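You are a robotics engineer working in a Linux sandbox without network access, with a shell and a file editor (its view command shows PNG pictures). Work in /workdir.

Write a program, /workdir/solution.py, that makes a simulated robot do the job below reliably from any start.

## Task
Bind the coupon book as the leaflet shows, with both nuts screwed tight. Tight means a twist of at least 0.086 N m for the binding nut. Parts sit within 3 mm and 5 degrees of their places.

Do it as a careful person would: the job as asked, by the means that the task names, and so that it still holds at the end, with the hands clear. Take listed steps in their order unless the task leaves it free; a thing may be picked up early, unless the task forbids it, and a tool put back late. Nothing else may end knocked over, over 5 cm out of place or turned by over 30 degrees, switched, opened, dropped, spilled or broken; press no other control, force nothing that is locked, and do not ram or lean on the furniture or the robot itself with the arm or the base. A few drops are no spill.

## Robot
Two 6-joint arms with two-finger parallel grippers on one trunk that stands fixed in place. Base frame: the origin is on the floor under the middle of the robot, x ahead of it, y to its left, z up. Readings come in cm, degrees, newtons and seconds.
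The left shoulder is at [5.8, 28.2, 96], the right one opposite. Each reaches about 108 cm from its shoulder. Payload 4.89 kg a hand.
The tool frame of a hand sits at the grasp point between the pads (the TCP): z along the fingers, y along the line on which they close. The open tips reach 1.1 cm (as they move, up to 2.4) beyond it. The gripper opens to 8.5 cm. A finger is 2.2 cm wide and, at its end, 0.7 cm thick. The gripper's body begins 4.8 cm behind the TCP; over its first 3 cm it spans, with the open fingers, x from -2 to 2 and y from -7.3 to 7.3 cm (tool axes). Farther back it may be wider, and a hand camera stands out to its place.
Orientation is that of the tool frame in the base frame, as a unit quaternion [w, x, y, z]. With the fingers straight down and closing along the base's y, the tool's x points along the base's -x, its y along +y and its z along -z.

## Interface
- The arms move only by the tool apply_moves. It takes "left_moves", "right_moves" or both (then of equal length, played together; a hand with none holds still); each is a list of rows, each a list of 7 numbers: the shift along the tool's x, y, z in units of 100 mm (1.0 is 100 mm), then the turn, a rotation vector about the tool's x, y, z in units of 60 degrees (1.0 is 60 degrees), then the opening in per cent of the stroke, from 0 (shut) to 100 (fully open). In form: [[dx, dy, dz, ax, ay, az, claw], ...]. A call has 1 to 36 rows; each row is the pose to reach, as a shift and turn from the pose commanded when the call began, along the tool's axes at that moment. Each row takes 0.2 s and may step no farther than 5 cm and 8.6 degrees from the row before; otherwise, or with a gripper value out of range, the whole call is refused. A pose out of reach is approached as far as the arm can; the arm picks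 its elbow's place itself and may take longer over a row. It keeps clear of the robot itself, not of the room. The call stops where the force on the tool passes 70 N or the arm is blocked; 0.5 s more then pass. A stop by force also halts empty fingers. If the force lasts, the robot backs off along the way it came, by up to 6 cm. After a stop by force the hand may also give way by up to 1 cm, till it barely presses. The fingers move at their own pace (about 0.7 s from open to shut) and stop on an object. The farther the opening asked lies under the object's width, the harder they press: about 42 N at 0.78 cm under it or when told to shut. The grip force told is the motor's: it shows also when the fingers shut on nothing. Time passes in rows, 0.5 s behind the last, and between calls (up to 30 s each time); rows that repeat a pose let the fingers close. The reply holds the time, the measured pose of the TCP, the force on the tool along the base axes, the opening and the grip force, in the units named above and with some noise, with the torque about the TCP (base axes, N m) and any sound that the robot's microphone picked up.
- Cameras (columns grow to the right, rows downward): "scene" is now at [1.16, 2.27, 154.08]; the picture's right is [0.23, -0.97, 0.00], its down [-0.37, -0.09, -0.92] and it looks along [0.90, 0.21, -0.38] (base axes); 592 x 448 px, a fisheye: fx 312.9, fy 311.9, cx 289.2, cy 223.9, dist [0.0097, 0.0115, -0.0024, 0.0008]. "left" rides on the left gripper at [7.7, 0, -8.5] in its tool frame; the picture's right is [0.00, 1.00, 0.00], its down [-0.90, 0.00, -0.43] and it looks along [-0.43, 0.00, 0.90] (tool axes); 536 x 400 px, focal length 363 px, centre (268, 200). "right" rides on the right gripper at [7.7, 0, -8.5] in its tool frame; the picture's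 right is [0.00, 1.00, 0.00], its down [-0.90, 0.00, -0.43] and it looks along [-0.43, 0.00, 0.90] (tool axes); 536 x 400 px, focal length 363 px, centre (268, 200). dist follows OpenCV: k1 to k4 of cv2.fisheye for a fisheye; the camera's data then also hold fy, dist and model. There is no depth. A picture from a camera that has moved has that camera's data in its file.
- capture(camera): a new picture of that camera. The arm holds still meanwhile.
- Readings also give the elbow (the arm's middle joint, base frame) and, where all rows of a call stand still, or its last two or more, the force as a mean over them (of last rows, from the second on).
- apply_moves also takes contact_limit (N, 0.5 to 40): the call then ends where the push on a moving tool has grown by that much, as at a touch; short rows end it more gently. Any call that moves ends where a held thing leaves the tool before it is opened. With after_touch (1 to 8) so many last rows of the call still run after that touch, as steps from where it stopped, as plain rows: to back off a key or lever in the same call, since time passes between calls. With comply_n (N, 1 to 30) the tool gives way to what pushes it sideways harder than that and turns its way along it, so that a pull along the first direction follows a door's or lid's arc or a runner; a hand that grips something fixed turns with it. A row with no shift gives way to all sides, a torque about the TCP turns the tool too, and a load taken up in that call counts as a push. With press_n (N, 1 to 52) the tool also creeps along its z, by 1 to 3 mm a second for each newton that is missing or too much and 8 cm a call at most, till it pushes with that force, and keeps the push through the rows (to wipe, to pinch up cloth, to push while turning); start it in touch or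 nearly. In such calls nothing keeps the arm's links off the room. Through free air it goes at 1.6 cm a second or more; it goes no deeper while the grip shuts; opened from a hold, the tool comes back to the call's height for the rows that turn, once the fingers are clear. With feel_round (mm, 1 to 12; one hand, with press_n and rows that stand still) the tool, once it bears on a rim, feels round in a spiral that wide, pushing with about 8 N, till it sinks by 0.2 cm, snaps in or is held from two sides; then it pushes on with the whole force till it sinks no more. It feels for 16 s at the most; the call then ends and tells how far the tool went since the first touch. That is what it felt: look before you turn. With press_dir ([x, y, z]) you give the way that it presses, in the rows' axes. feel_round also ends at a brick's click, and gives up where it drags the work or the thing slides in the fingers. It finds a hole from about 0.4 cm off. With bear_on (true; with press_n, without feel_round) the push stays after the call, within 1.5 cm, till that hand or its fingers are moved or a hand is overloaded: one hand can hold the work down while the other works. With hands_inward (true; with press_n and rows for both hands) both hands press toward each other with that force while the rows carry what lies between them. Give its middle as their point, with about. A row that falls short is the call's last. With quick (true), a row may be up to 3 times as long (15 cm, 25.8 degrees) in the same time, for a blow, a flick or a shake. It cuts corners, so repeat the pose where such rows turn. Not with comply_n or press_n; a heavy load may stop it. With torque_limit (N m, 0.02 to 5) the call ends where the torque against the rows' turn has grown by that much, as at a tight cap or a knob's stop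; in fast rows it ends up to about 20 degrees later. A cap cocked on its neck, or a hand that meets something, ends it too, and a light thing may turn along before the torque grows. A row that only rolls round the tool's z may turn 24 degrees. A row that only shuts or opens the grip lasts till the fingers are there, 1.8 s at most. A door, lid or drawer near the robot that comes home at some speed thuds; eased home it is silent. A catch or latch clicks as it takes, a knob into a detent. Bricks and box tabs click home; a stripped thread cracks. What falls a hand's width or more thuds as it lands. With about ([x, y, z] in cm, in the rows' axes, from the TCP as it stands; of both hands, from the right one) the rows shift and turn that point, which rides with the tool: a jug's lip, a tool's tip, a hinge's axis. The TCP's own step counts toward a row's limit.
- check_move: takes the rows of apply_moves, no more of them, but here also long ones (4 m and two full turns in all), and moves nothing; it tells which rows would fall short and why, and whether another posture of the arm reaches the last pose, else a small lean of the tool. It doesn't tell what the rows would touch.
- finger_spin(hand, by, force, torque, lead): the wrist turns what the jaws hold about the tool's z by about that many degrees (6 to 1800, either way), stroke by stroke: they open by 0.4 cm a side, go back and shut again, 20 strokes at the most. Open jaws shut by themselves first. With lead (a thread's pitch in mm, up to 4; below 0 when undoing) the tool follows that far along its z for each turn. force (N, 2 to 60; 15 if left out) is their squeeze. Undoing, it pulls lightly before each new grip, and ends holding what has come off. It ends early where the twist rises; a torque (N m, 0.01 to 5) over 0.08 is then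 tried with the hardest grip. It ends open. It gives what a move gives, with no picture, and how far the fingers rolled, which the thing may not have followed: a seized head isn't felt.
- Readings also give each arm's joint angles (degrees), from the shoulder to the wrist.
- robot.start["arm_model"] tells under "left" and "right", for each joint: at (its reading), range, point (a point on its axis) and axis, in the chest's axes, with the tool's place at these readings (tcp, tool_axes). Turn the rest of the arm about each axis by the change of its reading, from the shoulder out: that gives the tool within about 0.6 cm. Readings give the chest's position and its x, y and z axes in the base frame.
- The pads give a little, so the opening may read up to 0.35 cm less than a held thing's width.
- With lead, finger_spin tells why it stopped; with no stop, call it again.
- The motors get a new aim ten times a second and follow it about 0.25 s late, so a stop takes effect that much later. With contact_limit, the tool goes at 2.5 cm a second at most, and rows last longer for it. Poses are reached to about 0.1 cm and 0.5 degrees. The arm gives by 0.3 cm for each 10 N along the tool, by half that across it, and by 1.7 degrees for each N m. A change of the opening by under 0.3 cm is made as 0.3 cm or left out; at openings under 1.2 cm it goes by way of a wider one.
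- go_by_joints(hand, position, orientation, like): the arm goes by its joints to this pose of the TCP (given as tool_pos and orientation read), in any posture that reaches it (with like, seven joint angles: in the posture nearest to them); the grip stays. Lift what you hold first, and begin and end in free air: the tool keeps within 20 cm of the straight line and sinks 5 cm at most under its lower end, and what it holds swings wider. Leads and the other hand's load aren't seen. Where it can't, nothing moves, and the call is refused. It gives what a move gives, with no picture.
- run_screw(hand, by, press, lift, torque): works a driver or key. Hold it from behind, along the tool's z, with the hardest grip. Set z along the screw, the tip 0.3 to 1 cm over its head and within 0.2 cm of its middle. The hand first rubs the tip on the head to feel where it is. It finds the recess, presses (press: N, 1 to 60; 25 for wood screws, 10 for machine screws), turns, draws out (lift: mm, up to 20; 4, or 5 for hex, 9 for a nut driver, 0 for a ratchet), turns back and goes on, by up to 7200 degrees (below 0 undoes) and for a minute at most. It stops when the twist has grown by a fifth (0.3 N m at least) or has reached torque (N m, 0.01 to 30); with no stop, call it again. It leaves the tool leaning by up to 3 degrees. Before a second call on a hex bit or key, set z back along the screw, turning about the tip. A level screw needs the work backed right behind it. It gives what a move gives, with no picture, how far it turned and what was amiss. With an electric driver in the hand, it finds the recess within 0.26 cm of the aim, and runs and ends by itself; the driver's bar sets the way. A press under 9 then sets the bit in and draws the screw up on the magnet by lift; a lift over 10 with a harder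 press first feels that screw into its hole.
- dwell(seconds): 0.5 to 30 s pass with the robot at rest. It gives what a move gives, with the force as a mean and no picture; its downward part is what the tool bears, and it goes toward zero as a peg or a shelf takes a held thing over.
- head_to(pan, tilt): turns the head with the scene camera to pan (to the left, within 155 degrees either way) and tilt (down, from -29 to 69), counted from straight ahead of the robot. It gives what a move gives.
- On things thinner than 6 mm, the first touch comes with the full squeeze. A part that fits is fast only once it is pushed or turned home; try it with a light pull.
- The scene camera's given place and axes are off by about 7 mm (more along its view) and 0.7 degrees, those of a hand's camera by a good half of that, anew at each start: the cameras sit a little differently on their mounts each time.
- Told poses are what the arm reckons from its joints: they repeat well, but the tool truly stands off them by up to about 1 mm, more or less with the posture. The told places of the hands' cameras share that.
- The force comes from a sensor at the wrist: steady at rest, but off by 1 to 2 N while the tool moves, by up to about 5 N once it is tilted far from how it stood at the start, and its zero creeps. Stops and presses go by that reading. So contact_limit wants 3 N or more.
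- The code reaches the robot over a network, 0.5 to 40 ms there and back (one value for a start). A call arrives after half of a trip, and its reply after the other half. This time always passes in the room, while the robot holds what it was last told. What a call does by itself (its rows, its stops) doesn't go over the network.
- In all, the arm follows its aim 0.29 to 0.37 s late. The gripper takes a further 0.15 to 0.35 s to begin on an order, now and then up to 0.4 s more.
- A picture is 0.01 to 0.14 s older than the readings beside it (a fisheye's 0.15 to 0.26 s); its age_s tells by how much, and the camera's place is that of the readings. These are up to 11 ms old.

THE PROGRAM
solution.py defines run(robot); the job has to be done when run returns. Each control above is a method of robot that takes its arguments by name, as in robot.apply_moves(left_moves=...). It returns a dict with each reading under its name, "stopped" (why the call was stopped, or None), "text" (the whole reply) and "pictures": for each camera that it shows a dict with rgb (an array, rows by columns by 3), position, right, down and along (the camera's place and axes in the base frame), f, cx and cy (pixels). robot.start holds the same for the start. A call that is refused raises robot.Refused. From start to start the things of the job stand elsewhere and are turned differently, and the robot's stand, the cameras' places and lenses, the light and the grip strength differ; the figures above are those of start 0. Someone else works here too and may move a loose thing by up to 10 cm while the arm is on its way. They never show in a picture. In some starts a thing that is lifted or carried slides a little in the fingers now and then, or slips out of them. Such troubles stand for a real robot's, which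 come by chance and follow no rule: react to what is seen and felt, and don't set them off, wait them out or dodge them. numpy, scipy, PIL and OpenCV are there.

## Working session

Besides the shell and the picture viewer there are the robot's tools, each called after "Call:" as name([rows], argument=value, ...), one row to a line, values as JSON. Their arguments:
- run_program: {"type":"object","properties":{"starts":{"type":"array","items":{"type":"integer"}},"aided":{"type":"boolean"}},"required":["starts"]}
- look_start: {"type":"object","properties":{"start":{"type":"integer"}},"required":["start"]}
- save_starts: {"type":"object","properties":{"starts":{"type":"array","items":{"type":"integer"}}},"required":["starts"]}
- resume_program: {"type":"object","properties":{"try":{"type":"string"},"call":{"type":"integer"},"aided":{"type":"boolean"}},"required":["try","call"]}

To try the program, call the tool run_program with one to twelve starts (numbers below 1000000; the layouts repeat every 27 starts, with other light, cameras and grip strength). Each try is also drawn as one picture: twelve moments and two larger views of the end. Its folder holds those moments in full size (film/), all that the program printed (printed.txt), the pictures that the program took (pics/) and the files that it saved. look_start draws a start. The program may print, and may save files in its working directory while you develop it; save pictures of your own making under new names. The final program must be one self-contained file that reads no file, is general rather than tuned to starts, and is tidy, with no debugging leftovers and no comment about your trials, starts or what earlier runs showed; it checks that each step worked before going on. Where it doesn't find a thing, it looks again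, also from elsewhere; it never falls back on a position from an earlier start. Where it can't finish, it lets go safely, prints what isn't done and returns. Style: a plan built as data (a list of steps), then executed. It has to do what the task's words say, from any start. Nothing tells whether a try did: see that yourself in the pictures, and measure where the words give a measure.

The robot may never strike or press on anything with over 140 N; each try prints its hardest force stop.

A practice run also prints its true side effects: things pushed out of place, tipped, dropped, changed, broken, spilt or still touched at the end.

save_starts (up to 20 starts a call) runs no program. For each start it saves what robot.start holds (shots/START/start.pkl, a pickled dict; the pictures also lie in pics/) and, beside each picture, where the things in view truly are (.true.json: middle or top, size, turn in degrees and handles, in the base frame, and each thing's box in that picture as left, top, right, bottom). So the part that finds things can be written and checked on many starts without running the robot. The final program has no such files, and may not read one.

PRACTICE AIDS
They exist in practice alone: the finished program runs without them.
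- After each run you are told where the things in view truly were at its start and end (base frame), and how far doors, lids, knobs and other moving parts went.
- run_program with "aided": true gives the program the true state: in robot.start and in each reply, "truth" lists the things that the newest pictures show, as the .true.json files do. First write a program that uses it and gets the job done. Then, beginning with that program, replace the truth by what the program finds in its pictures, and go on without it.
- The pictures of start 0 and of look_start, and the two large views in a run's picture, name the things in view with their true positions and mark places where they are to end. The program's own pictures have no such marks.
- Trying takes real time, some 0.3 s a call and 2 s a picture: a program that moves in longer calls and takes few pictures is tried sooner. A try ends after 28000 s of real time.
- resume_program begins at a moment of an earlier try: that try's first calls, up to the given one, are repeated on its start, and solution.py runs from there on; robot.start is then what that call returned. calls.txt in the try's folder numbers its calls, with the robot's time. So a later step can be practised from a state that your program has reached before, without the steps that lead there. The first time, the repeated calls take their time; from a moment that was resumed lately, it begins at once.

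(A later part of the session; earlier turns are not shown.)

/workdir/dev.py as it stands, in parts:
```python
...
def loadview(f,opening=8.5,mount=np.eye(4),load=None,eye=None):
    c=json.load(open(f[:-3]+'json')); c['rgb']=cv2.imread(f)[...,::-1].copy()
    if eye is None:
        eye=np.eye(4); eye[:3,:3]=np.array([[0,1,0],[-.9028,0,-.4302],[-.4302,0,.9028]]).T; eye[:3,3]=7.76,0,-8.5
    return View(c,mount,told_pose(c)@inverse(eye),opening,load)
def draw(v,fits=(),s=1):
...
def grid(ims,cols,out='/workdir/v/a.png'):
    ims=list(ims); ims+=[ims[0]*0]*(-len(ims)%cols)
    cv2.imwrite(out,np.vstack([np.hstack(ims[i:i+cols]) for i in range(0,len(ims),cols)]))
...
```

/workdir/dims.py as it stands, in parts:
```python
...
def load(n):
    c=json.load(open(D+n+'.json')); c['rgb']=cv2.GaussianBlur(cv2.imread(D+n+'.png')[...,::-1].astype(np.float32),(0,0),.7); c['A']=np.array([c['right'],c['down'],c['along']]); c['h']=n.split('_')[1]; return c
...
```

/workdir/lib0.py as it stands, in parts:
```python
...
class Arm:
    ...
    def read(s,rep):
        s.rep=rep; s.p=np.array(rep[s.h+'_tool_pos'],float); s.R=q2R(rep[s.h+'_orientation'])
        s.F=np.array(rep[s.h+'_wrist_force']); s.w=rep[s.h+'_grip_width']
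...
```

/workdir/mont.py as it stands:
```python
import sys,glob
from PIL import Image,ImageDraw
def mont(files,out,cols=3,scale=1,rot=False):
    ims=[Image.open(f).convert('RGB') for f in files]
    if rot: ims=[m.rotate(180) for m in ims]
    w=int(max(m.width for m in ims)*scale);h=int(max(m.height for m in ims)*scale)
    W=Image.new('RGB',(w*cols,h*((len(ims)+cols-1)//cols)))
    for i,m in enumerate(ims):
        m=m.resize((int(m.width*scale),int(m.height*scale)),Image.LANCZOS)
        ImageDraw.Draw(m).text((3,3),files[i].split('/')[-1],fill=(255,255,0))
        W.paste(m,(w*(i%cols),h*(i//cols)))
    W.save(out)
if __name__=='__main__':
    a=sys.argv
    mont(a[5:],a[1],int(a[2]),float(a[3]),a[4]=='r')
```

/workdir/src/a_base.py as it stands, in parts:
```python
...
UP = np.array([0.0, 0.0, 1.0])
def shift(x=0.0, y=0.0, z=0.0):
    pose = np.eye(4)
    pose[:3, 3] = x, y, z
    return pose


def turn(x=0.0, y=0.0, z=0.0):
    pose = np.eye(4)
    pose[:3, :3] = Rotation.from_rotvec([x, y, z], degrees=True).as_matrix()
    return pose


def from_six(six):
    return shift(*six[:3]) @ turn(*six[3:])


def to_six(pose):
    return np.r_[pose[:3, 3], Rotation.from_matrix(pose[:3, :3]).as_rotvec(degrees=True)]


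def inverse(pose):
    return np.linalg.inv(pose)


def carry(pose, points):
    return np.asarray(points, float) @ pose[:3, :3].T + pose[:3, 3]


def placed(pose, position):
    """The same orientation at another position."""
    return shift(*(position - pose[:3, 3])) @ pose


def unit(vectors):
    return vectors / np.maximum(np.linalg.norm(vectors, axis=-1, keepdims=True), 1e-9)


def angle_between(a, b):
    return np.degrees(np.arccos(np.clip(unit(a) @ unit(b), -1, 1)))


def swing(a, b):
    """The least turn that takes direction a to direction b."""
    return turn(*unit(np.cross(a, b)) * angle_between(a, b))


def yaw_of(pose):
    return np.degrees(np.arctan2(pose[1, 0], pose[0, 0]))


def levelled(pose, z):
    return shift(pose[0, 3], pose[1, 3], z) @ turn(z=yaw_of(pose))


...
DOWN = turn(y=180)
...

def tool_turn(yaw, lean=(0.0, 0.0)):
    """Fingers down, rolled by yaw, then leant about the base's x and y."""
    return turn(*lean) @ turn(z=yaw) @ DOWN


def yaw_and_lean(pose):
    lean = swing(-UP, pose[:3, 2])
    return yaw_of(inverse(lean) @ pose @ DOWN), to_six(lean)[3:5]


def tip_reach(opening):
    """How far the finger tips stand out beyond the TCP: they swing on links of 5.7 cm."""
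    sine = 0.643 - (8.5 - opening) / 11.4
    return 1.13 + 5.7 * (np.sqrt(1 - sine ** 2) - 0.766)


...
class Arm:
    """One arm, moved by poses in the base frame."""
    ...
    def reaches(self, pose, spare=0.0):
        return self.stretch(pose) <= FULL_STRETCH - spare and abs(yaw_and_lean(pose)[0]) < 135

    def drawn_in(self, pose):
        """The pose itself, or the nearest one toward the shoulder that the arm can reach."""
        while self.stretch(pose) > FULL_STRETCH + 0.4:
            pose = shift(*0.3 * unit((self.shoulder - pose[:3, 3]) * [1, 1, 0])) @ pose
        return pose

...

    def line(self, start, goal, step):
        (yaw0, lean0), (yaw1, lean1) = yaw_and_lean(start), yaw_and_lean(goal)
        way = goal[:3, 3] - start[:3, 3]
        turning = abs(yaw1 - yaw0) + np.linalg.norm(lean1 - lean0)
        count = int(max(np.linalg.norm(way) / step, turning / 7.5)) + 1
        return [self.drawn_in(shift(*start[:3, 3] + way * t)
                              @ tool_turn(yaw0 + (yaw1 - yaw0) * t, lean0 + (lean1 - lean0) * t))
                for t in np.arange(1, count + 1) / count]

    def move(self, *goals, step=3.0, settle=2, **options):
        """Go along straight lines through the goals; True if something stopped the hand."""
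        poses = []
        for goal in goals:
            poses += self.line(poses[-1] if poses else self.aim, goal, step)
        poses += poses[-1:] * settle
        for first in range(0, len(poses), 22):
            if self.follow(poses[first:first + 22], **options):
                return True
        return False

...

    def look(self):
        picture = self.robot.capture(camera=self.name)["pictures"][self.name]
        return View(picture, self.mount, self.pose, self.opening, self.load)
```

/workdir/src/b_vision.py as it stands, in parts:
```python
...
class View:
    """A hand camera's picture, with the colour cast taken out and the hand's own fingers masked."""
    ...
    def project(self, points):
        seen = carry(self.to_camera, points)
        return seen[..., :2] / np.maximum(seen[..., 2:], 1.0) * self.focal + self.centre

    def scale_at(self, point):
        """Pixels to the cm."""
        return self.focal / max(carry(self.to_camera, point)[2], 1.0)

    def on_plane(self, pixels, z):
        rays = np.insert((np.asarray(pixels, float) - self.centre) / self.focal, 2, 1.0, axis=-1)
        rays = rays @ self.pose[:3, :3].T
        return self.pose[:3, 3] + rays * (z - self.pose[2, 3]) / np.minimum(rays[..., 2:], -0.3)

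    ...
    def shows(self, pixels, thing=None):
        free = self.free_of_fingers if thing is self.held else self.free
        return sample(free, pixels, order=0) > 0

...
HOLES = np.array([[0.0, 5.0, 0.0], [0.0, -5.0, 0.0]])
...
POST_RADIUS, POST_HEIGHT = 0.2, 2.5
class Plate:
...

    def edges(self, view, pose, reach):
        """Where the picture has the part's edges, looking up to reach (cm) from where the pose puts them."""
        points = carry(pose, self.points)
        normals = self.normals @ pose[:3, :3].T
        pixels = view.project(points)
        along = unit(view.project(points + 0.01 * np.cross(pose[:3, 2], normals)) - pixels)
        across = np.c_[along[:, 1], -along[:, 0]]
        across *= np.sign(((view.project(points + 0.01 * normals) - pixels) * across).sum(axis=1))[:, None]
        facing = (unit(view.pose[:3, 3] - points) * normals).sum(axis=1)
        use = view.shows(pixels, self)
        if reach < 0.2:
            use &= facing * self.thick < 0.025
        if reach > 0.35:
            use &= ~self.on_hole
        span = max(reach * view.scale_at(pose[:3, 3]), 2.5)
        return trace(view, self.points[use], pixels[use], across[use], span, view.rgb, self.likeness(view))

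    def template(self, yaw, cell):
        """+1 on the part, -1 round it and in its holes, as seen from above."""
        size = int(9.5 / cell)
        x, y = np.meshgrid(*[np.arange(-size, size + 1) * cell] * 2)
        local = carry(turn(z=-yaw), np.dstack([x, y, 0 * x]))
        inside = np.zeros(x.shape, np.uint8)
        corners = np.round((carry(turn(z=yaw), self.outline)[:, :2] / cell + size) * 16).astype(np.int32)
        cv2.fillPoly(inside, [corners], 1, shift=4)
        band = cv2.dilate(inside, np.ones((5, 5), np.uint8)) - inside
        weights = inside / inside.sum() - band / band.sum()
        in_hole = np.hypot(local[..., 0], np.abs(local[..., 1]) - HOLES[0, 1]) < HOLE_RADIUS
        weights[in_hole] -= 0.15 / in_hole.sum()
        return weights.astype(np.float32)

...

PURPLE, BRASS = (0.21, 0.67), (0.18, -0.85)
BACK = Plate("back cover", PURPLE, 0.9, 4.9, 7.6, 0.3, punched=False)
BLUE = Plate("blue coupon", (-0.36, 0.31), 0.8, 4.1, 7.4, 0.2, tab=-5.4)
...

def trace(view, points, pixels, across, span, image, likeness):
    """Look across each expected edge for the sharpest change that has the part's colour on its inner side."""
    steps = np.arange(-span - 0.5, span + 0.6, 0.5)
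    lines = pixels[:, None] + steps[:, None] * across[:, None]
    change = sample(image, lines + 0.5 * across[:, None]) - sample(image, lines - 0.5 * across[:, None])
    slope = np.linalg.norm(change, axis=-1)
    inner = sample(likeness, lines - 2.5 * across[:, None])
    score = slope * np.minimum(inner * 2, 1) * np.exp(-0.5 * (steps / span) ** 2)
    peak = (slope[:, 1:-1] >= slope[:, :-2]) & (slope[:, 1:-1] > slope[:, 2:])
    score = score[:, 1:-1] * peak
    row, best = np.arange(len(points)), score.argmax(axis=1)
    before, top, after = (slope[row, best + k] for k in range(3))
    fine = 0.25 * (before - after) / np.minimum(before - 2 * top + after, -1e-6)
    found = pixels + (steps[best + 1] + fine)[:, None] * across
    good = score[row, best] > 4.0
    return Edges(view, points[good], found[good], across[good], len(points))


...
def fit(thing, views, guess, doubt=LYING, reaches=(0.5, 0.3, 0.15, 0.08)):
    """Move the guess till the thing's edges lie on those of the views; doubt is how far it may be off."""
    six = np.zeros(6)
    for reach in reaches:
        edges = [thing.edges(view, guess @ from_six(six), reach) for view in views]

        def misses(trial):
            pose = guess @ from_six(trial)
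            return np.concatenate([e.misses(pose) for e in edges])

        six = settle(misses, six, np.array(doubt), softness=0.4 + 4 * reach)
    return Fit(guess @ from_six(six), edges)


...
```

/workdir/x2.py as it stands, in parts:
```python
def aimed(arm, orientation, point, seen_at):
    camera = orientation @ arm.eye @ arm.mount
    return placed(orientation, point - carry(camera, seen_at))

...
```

Call:
run_program(starts=[4])

```text
start 4: the program ran to its end; ended at 215 s after 129 calls; force stops 0; side effects: none; picture: runs/010_start4/film.png
truly, at the start (base frame, cm): blue coupon middle [76.3, 11.7, 75.6], turned -90.0 degrees; green coupon middle [67.4, -31.3, 75.6], turned -90.0 degrees; yellow coupon middle [67.5, 11.7, 75.6], turned -90.0 degrees; pink coupon middle [76.2, -31.3, 75.6], turned -90.0 degrees; front cover middle [85.5, 11.7, 75.6], turned -90.0 degrees; binding bar middle [86.7, -27.8, 75.0], turned -116.0 degrees; binding nut middle [67.2, -8.8, 75.2], turned 77.0 degrees; binding nut middle [69.6, -4.1, 75.2], turned -153.0 degrees; back cover middle [78.7, -9.8, 76.0], turned -90.0 degrees; brown work board middle [78.7, -9.8, 74.7], turned -90.0 degrees
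truly, at the end (base frame, cm): blue coupon middle [78.7, -9.8, 75.0], turned -90.0 degrees; green coupon middle [78.7, -9.8, 75.2], turned -90.0 degrees; yellow coupon middle [69.5, 5.1, 75.4], turned -90.0 degrees; pink coupon middle [78.7, -9.8, 75.4], turned -90.0 degrees; front cover middle [84.4, 10.0, 75.6], turned -90.0 degrees; binding bar middle [80.7, -9.8, 75.9], turned -90.0 degrees; binding nut middle [67.2, -8.8, 75.2], turned 77.0 degrees; binding nut middle [69.6, -4.1, 75.2], turned -153.0 degrees
743801653
green coupon [ 69.526 -31.251  75.645   0.085  -0.03   -0.1  ] 0.9915254237288136
 touch False
 grip 5.67 20.3
 held [ 0.014 -0.039 -0.018  0.111  1.76  -0.083] 0.9852941176470589
 view [ -0.54   -4.923 -11.022   0.226  -0.094   0.089]
 hover [[0.05  0.004 2.962]
 [0.042 0.004 2.972]] 0.9402985074626866
 touch False [-0.6  0.2  0.1]
 low [[ 0.061 -0.026  1.17 ]
 [ 0.052 -0.026  1.165]] 0.9848484848484849 [ 0.044  0.043  0.029  0.205 -0.156 -0.008]
 rest [ 0.036 -0.045  0.38   0.291 -0.149  0.046] 0.957983193277311
yellow coupon [69.486 11.763 75.86  -0.177 -0.002 -0.   ] 1.0
 touch False
 grip 5.67 20.4
 held [ 0.001 -0.015  0.019  0.195  3.052  0.068] 0.9852941176470589
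 view [ -5.4     6.582 -11.18   -1.051  -0.324  -0.248]
 hover [[-5.134 -1.438  2.889]
 [-0.053 -0.047  2.612]] 0.1016949152542373
 touch False [0.6 0.2 0.5]
 low [[-0.641 -0.215  1.413]
 [-0.13  -0.177  0.708]] 0.13513513513513514 [-0.369 -0.188 -0.29   3.883  0.088  2.913]
 rest [-1.059  0.144  0.595  0.091  0.001 -6.994] 0.025210084033613446
pink coupon [ 78.336 -31.247  75.654   0.127   0.007  -0.116] 1.0
 touch False
 grip 4.87 20.6
 held [ 0.023 -0.005 -0.032 -0.329  0.731  0.195] 1.0
 view [ -0.359  -5.41  -10.807   0.248  -0.212  -0.156]
 hover [[0.042 0.016 2.946]
 [0.015 0.016 2.999]] 0.9558823529411765
 touch False [-0.2  0.6  0.2]
 low [[ 0.012  0.001  1.547]
 [-0.017  0.001  1.587]] 0.9692307692307692 [-0.034  0.009  0.041  0.063 -0.201 -0.007]
 rest [-0.01  -0.015  0.57   0.463 -0.04   0.42 ] 0.9672131147540983
front cover [87.111 11.754 75.945  0.013  0.045 -0.015] 1.0
 touch False
 grip 5.08 22.5
 held [-0.025 -0.033 -0.022  0.136  0.362 -0.396] 0.9841269841269841
 view [-12.036  -2.059 -11.12   -0.071  -0.107  -0.124]
 hover [[ 0.02  -0.054  3.087]
 [ 0.    -0.054  3.103]] 0.09090909090909091
 touch False [-0.4 -0.4  0.5]
 low [[-0.253  0.007  1.843]
 [-0.255  0.007  1.854]] 0.05263157894736842 [-0.256 -0.     0.003 -0.006  0.018 -0.089]
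 rest [-0.499 -0.598  1.09  -0.172 -0.07   0.03 ] 0.1282051282051282
binding bar [ 86.744 -27.723  75.494   0.072  -0.017 -26.071] 1.0
 touch False
 grip 1.6 22.3
 held [ 0.021 -0.002 -0.005  0.449 -0.097 -0.047] 1.0
 view [ -0.853  -4.286 -10.616   0.118   0.153  -0.123]
 hover [[-0.038  0.003  3.716]
 [-0.031  0.003  3.688]] 1.0
 touch False [-0.4  0.1 -0.2]
 low [[-0.018 -0.013  2.097]
 [-0.014 -0.013  2.028]] 0.9464285714285714 [ 0.006 -0.008  0.026  0.243  1.767 -0.125]
 rest [-0.02  -0.025  1.494  0.772  0.347  0.173] 0.97
```

```bash
cd /workdir; d=$(ls -d runs/* | tail -1); echo $d; cat $d/printed.txt | tr -d '\n' | sed 's/\(blue c\|green c\|yellow c\|pink c\|front c\|binding\| held\| hover\| low\| rest\|book\)/\n\1/g' | cut -c1-260; ls $d/pics/*.png | xargs -n1 basename | tr '\n' ' '
```

```text
runs/010_start4
stretch 53.1stretch 61.2stretch 59.7stretch 50.8[1.0, 1.0, 1.0, 1.0][-0.026  0.072  0.219 -0.379  0.092  0.012 -0.047  0.045  0.168  0.017 -0.013 -0.001] 0.1403081223129881stretch 51.8stretch 55.2stretch 53.2stretch 47.9[1.0, 1.0, 0.99, 1.0][ 0.03  -0.145  0.2
book [80.681 -9.774 75.044 -0.004  0.083  0.016] 1.0
book [80.74  -9.703 74.877 -0.002  0.05  -0.083] 1.0
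blue coupon [78.283 11.759 75.867 -0.057  0.067 -0.002] 0.9917355371900827 touch False grip 4.87 20.0
 held [ 0.004 -0.024 -0.018 -0.068  0.526  0.171] 1.0 view [ -0.092   5.489 -10.664  -0.086   0.339  -0.063]
 hover [[-0.008 -0.008  3.025] [-0.021 -0.008  2.988]] 0.9701492537313433 touch False [0.2 0.2 0.9]
 low [[0.021 0.005 1.004] [0.009 0.005 0.953]] 0.9701492537313433 [-0.009  0.     0.     0.14   0.798 -0.021]
 rest [ 0.033  0.027  0.207 -0.064 -0.001 -0.02 ] 0.9834710743801653
green coupon [ 69.526 -31.251  75.645   0.085  -0.03   -0.1  ] 0.9915254237288136 touch False grip 5.67 20.3
 held [ 0.014 -0.039 -0.018  0.111  1.76  -0.083] 0.9852941176470589 view [ -0.54   -4.923 -11.022   0.226  -0.094   0.089]
 hover [[0.05  0.004 2.962] [0.042 0.004 2.972]] 0.9402985074626866 touch False [-0.6  0.2  0.1]
 low [[ 0.061 -0.026  1.17 ] [ 0.052 -0.026  1.165]] 0.9848484848484849 [ 0.044  0.043  0.029  0.205 -0.156 -0.008]
 rest [ 0.036 -0.045  0.38   0.291 -0.149  0.046] 0.957983193277311
yellow coupon [69.486 11.763 75.86  -0.177 -0.002 -0.   ] 1.0 touch False grip 5.67 20.4
 held [ 0.001 -0.015  0.019  0.195  3.052  0.068] 0.9852941176470589 view [ -5.4     6.582 -11.18   -1.051  -0.324  -0.248]
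 hover [[-5.134 -1.438  2.889] [-0.053 -0.047  2.612]] 0.1016949152542373 touch False [0.6 0.2 0.5]
 low [[-0.641 -0.215  1.413] [-0.13  -0.177  0.708]] 0.13513513513513514 [-0.369 -0.188 -0.29   3.883  0.088  2.913]
 rest [-1.059  0.144  0.595  0.091  0.001 -6.994] 0.025210084033613446
pink coupon [ 78.336 -31.247  75.654   0.127   0.007  -0.116] 1.0 touch False grip 4.87 20.6
 held [ 0.023 -0.005 -0.032 -0.329  0.731  0.195] 1.0 view [ -0.359  -5.41  -10.807   0.248  -0.212  -0.156]
 hover [[0.042 0.016 2.946] [0.015 0.016 2.999]] 0.9558823529411765 touch False [-0.2  0.6  0.2]
 low [[ 0.012  0.001  1.547] [-0.017  0.001  1.587]] 0.9692307692307692 [-0.034  0.009  0.041  0.063 -0.201 -0.007]
 rest [-0.01  -0.015  0.57   0.463 -0.04   0.42 ] 0.9672131147540983
front cover [87.111 11.754 75.945  0.013  0.045 -0.015] 1.0 touch False grip 5.08 22.5
 held [-0.025 -0.033 -0.022  0.136  0.362 -0.396] 0.9841269841269841 view [-12.036  -2.059 -11.12   -0.071  -0.107  -0.124]
 hover [[ 0.02  -0.054  3.087] [ 0.    -0.054  3.103]] 0.09090909090909091 touch False [-0.4 -0.4  0.5]
 low [[-0.253  0.007  1.843] [-0.255  0.007  1.854]] 0.05263157894736842 [-0.256 -0.     0.003 -0.006  0.018 -0.089]
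 rest [-0.499 -0.598  1.09  -0.172 -0.07   0.03 ] 0.1282051282051282
binding bar [ 86.744 -27.723  75.494   0.072  -0.017 -26.071] 1.0 touch False grip 1.6 22.3
 held [ 0.021 -0.002 -0.005  0.449 -0.097 -0.047] 1.0 view [ -0.853  -4.286 -10.616   0.118   0.153  -0.123]
 hover [[-0.038  0.003  3.716] [-0.031  0.003  3.688]] 1.0 touch False [-0.4  0.1 -0.2]
 low [[-0.018 -0.013  2.097] [-0.014 -0.013  2.028]] 0.9464285714285714 [ 0.006 -0.008  0.026  0.243  1.767 -0.125]
 rest [-0.02  -0.025  1.494  0.772  0.347  0.173] 0.97
000_left.png 000_right.png 000_scene.png 005_left.png 008_left.png 010_left.png 014_left.png 016_right.png 019_right.png 021_right.png 025_right.png 029_left.png 033_right.png 037_left.png 043_left.png 045_left.png 048_left.png 050_left.png 054_left.png 058_right.png 064_right.png 067_right.png 069_right.png 072_right.png 075_right.png 079_left.png 085_left.png 087_left.png 090_left.png 092_left.png 096_left.png 100_right.png 105_right.png 108_right.png 110_right.png 112_right.png 116_right.png 119_left.png 125_left.png 127_left.png 130_left.png 132_left.png 135_left.png 139_right.png 145_right.png 147_right.png 149_right.png 151_right.png 155_right.png 
```

```bash
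cd /workdir; p=runs/010_start4/pics; python3 mont.py v/a.png 3 1 n $p/085_left.png $p/087_left.png $p/127_left.png $p/045_left.png $p/067_right.png $p/108_right.png $p/069_right.png $p/072_right.png $p/147_right.png; grep -n "" runs/010_start4/calls.txt | sed -n '64,70p' | cut -c1-100; grep -E "^\[|^stretch" runs/010_start4/printed.txt | head -14
```

```text
64:64 116.0 s apply_moves
65:65 117.9 s apply_moves
66:66 120.0 s apply_moves
67:67 121.9 s apply_moves
68:68 121.9 s capture
69:69 123.6 s apply_moves
70:70 123.7 s capture
stretch 53.1
stretch 61.2
stretch 59.7
stretch 50.8
[1.0, 1.0, 1.0, 1.0]
[-0.026  0.072  0.219 -0.379  0.092  0.012 -0.047  0.045  0.168  0.017 -0.013 -0.001] 0.1403081223129881
stretch 51.8
stretch 55.2
stretch 53.2
stretch 47.9
[1.0, 1.0, 0.99, 1.0]
[ 0.03  -0.145  0.214  0.137 -0.115 -0.166  0.08   0.056 -0.057 -0.082 -0.053 -0.12 ] 0.2598406258770847
```

View /workdir/v/a.png

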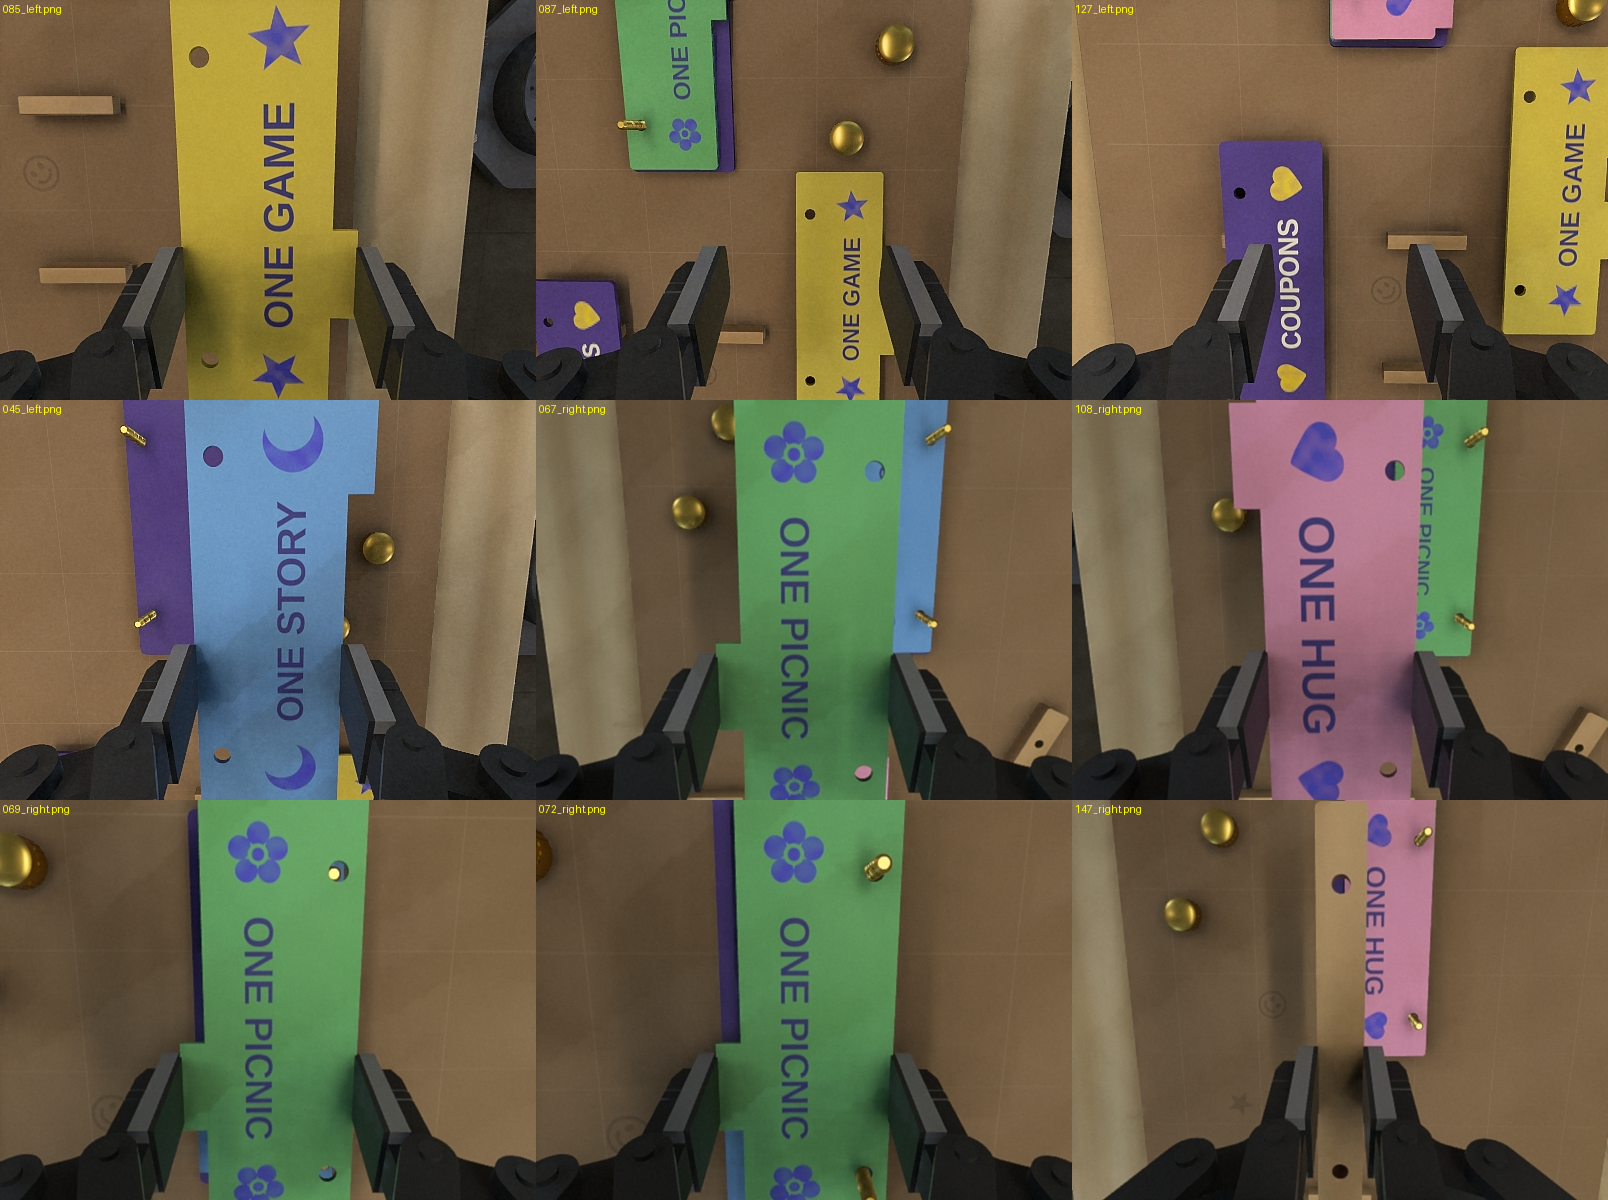

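```bash
cd /workdir; python3 - <<'E'
s=open('src/a_base.py').read()
a=s.index('def tool_turn'); b=s.index('def tip_reach')
s=s[:a]+'''def tool_turn(yaw, tilt=0.0, roll=0.0):
    """Fingers down and the camera on the side opposite to yaw; tilt leans the wrist away from the camera."""
    return turn(z=yaw) @ turn(roll, tilt) @ DOWN


def tool_angles(pose):
    lean = swing(-UP, pose[:3, 2])
    yaw = yaw_of(inverse(lean) @ pose @ DOWN)
    roll, tilt = to_six(turn(z=-yaw) @ lean @ turn(z=yaw))[3:5]
    return np.array([yaw, tilt, roll])


'''+s[b:]
s=s.replace("abs(yaw_and_lean(pose)[0]) < 135","abs(tool_angles(pose)[0]) < 136")
a=s.index('    def line(self'); b=s.index('    def move(self')
s=s[:a]+'''    def line(self, start, goal, step):
        angles = tool_angles(start)
        way, turning = goal[:3, 3] - start[:3, 3], tool_angles(goal) - angles
        count = int(max(np.linalg.norm(way) / step, np.abs(turning).sum() / 7.5)) + 1
        return [self.drawn_in(shift(*start[:3, 3] + way * t) @ tool_turn(*angles + turning * t))
                for t in np.arange(1, count + 1) / count]

'''+s[b:]
s=s.replace('''    def look(self):
''','''    def aimed(self, orientation, point, seen_at):
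        """The tool pose with this orientation whose camera has the point at seen_at (right, down, along)."""
        orientation = placed(orientation, np.zeros(3))
        return placed(orientation, point - carry(orientation @ self.eye @ self.mount, seen_at))

    def look(self):
''')
s=s.replace("return View(picture, self.mount, self.pose, self.opening, self.load)","return View(picture, self.mount, self.pose, self.opening, self.load)")
s=s.replace('''def levelled(pose, z):''','''def slope_of(pose):
    return angle_between(pose[:3, 2], UP)


def levelled(pose, z):''')
open('src/a_base.py','w').write(s)

s=open('src/b_vision.py').read()
a=s.index('    def edges(self'); b=s.index('    def template(')
s=s[:a]+'''    def contour(self, eye, reach):
        """Edge points and their outward directions; a side that faces the eye blurs its edge."""
        facing = (unit(eye - self.points) * self.normals).sum(axis=1)
        use = ((reach > 0.2) | (facing * self.thick < 0.025)) & ((reach < 0.35) | ~self.on_hole)
        return self.points[use], self.normals[use], np.cross(UP, self.normals[use])

'''+s[b:]
s=s.replace('''PURPLE, BRASS = (0.21, 0.67), (0.18, -0.85)
''','''class Posts:
    """The two posts, bare above the given height, in the back cover's frame."""

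    def __init__(self, covered):
        self.heights = np.arange(POST_HEIGHT - 0.1, covered + 0.1, -0.12)

    def likeness(self, view):
        return brassiness(view)

    def contour(self, eye, reach):
        points, normals, tangents = [], [], []
        for hole in HOLES:
            away = unit((hole - eye) * [1, 1, 0])
            aside = np.cross(UP, away)
            for side, height in product((aside, -aside), self.heights):
                points.append(hole + POST_RADIUS * side + height * UP)
                normals.append(side)
                tangents.append(UP)
            for angle in np.radians(np.arange(-70, 71, 20)):
                normals.append(away * np.cos(angle) + aside * np.sin(angle))
                points.append(hole + POST_RADIUS * normals[-1] + (POST_HEIGHT - 0.05) * UP)
                tangents.append(np.cross(UP, normals[-1]))
        return np.array(points), np.array(normals), np.array(tangents)


def brassiness(view):
    return np.clip((-0.36 - view.hue[..., 1]) / 0.2, 0, 1) * (view.hue[..., 0] > -0.12)


PURPLE = (0.21, 0.67)
''')
a=s.index('def trace('); b=s.index('    steps = np.arange(-span')
s=s[:a]+'''def trace(thing, view, pose, reach):
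    """Look across each expected edge, up to reach, for a sharp change that has the thing's colour inside."""
    points, normals, tangents = thing.contour(carry(inverse(pose), view.pose[:3, 3]), reach)
    pixels, outward, onward = (view.project(carry(pose, points + 0.01 * way)) for way in (0, normals, tangents))
    across = unit(onward - pixels)[:, ::-1] * [1, -1]
    across *= np.sign(((outward - pixels) * across).sum(axis=1))[:, None]
    shown = view.shows(pixels, thing)
    points, pixels, across = points[shown], pixels[shown], across[shown]
    image, likeness = view.rgb, thing.likeness(view)
    span = max(reach * view.scale_at(pose[:3, 3]), 2.5)
'''+s[b:]
s=s.replace("edges = [thing.edges(view, guess @ from_six(six), reach) for view in views]","edges = [trace(thing, view, guess @ from_six(six), reach) for view in views]")
open('src/b_vision.py','w').write(s)
E
cat >> dev.py <<'E'
def eyes(s):
    st=pickle.load(open(f'/workdir/shots/{s}/start.pkl','rb'))
    class R: start=st
    return {h:Arm(R,h).eye for h in ('left','right')}
E
python3 - <<'E'
from dev import *
E=eyes(4); print(to_six(E['left']),to_six(E['right'])); print([to_six(eyes(k)['left'])[:3] for k in range(5)])
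v=loadview('runs/010_start4/pics/127_left.png',eye=E['left'],mount=from_six([-0.026,0.072,0.119,-0.379,0.092,0.012]))
print(v.on_plane([(316,235),(316,245),(394,236),(394,246),(313,365),(313,375)],75.5))
v=loadview('runs/010_start4/pics/085_left.png',eye=E['left'],mount=from_six([-0.026,0.072,0.119,-0.379,0.092,0.012]))
print(v.on_plane([(18,96),(18,114),(113,96),(113,114),(39,268),(39,282),(124,268)],75.5))
# posts fit on the view pictures
M={'left':from_six([-0.026,0.072,0.219,-0.379,0.092,0.012]),'right':from_six([0.03,-0.145,0.214,0.137,-0.115,-0.166])}
B={'left':from_six([80.681,-9.774,75.044,0,0,0.016]),'right':from_six([80.74,-9.703,74.877,0,0,-0.083])}
ims=[]
for n,h in [('029_left',0),('033_right',0),('045_left',0),('054_left',.2),('067_right',.2),('075_right',.4),('108_right',.4),('116_right',.6),('147_right',.6),('155_right',1.5)]:
    k=n[4:]; v=loadview(f'runs/010_start4/pics/{n}.png',eye=E[k],mount=M[k],opening=7)
    f=fit(Posts(h),[v],B[k],(1,1,.05,.05,.05,5),(.15,.1,.08)); print(n,to_six(inverse(B[k])@f.pose),round(f.quality,2))
    im=draw(v,[f],6)
    for hole in HOLES:
        p=(v.project(carry(f.pose,hole+[0,0,1.5+h/2]))+.5)*6
        ims.append(cv2.getRectSubPix(im,(260,260),tuple(p)))
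grid(ims,6)
E
```

```text
[  7.71   0.04  -8.49 -19.97 -20.04  88.51] [  7.67  -0.04  -8.44 -20.01 -20.01  88.45]
[array([ 7.76, -0.06, -8.5 ]), array([ 7.65,  0.01, -8.47]), array([ 7.67, -0.08, -8.51]), array([ 7.59,  0.03, -8.5 ]), array([ 7.71,  0.04, -8.49])]
[[78.42  7.39 75.5 ]
 [78.4   7.94 75.5 ]
 [74.26  7.41 75.5 ]
 [74.22  7.97 75.5 ]
 [78.35 15.1  75.5 ]
 [78.33 15.74 75.5 ]]
[[78.55  7.34 75.5 ]
 [78.65  8.13 75.5 ]
 [74.32  7.35 75.5 ]
 [74.38  8.13 75.5 ]
 [78.56 15.44 75.5 ]
 [78.64 16.16 75.5 ]
 [74.43 15.45 75.5 ]]
029_left [ 0.06  0.04 -0.06 -0.   -0.   -0.12] 0.75
033_right [ 0.04 -0.04 -0.07  0.   -0.    0.11] 0.82
045_left [-0.09  0.02  0.05 -0.    0.01 -0.11] 0.66
054_left [ 0.05  0.06 -0.07  0.   -0.01  0.17] 0.72
067_right [-0.05 -0.02 -0.01  0.   -0.    0.01] 0.68
075_right [-0.01 -0.01 -0.01  0.01 -0.    0.63] 0.6
108_right [ 0.03 -0.01 -0.09  0.   -0.    0.34] 0.49
116_right [ 0.01 -0.05 -0.11  0.   -0.    0.11] 0.66
147_right [ 0.05 -0.04 -0.08  0.   -0.01  0.42] 0.74
155_right [ 0.03 -0.03 -0.08  0.   -0.    0.03] 0.52
```

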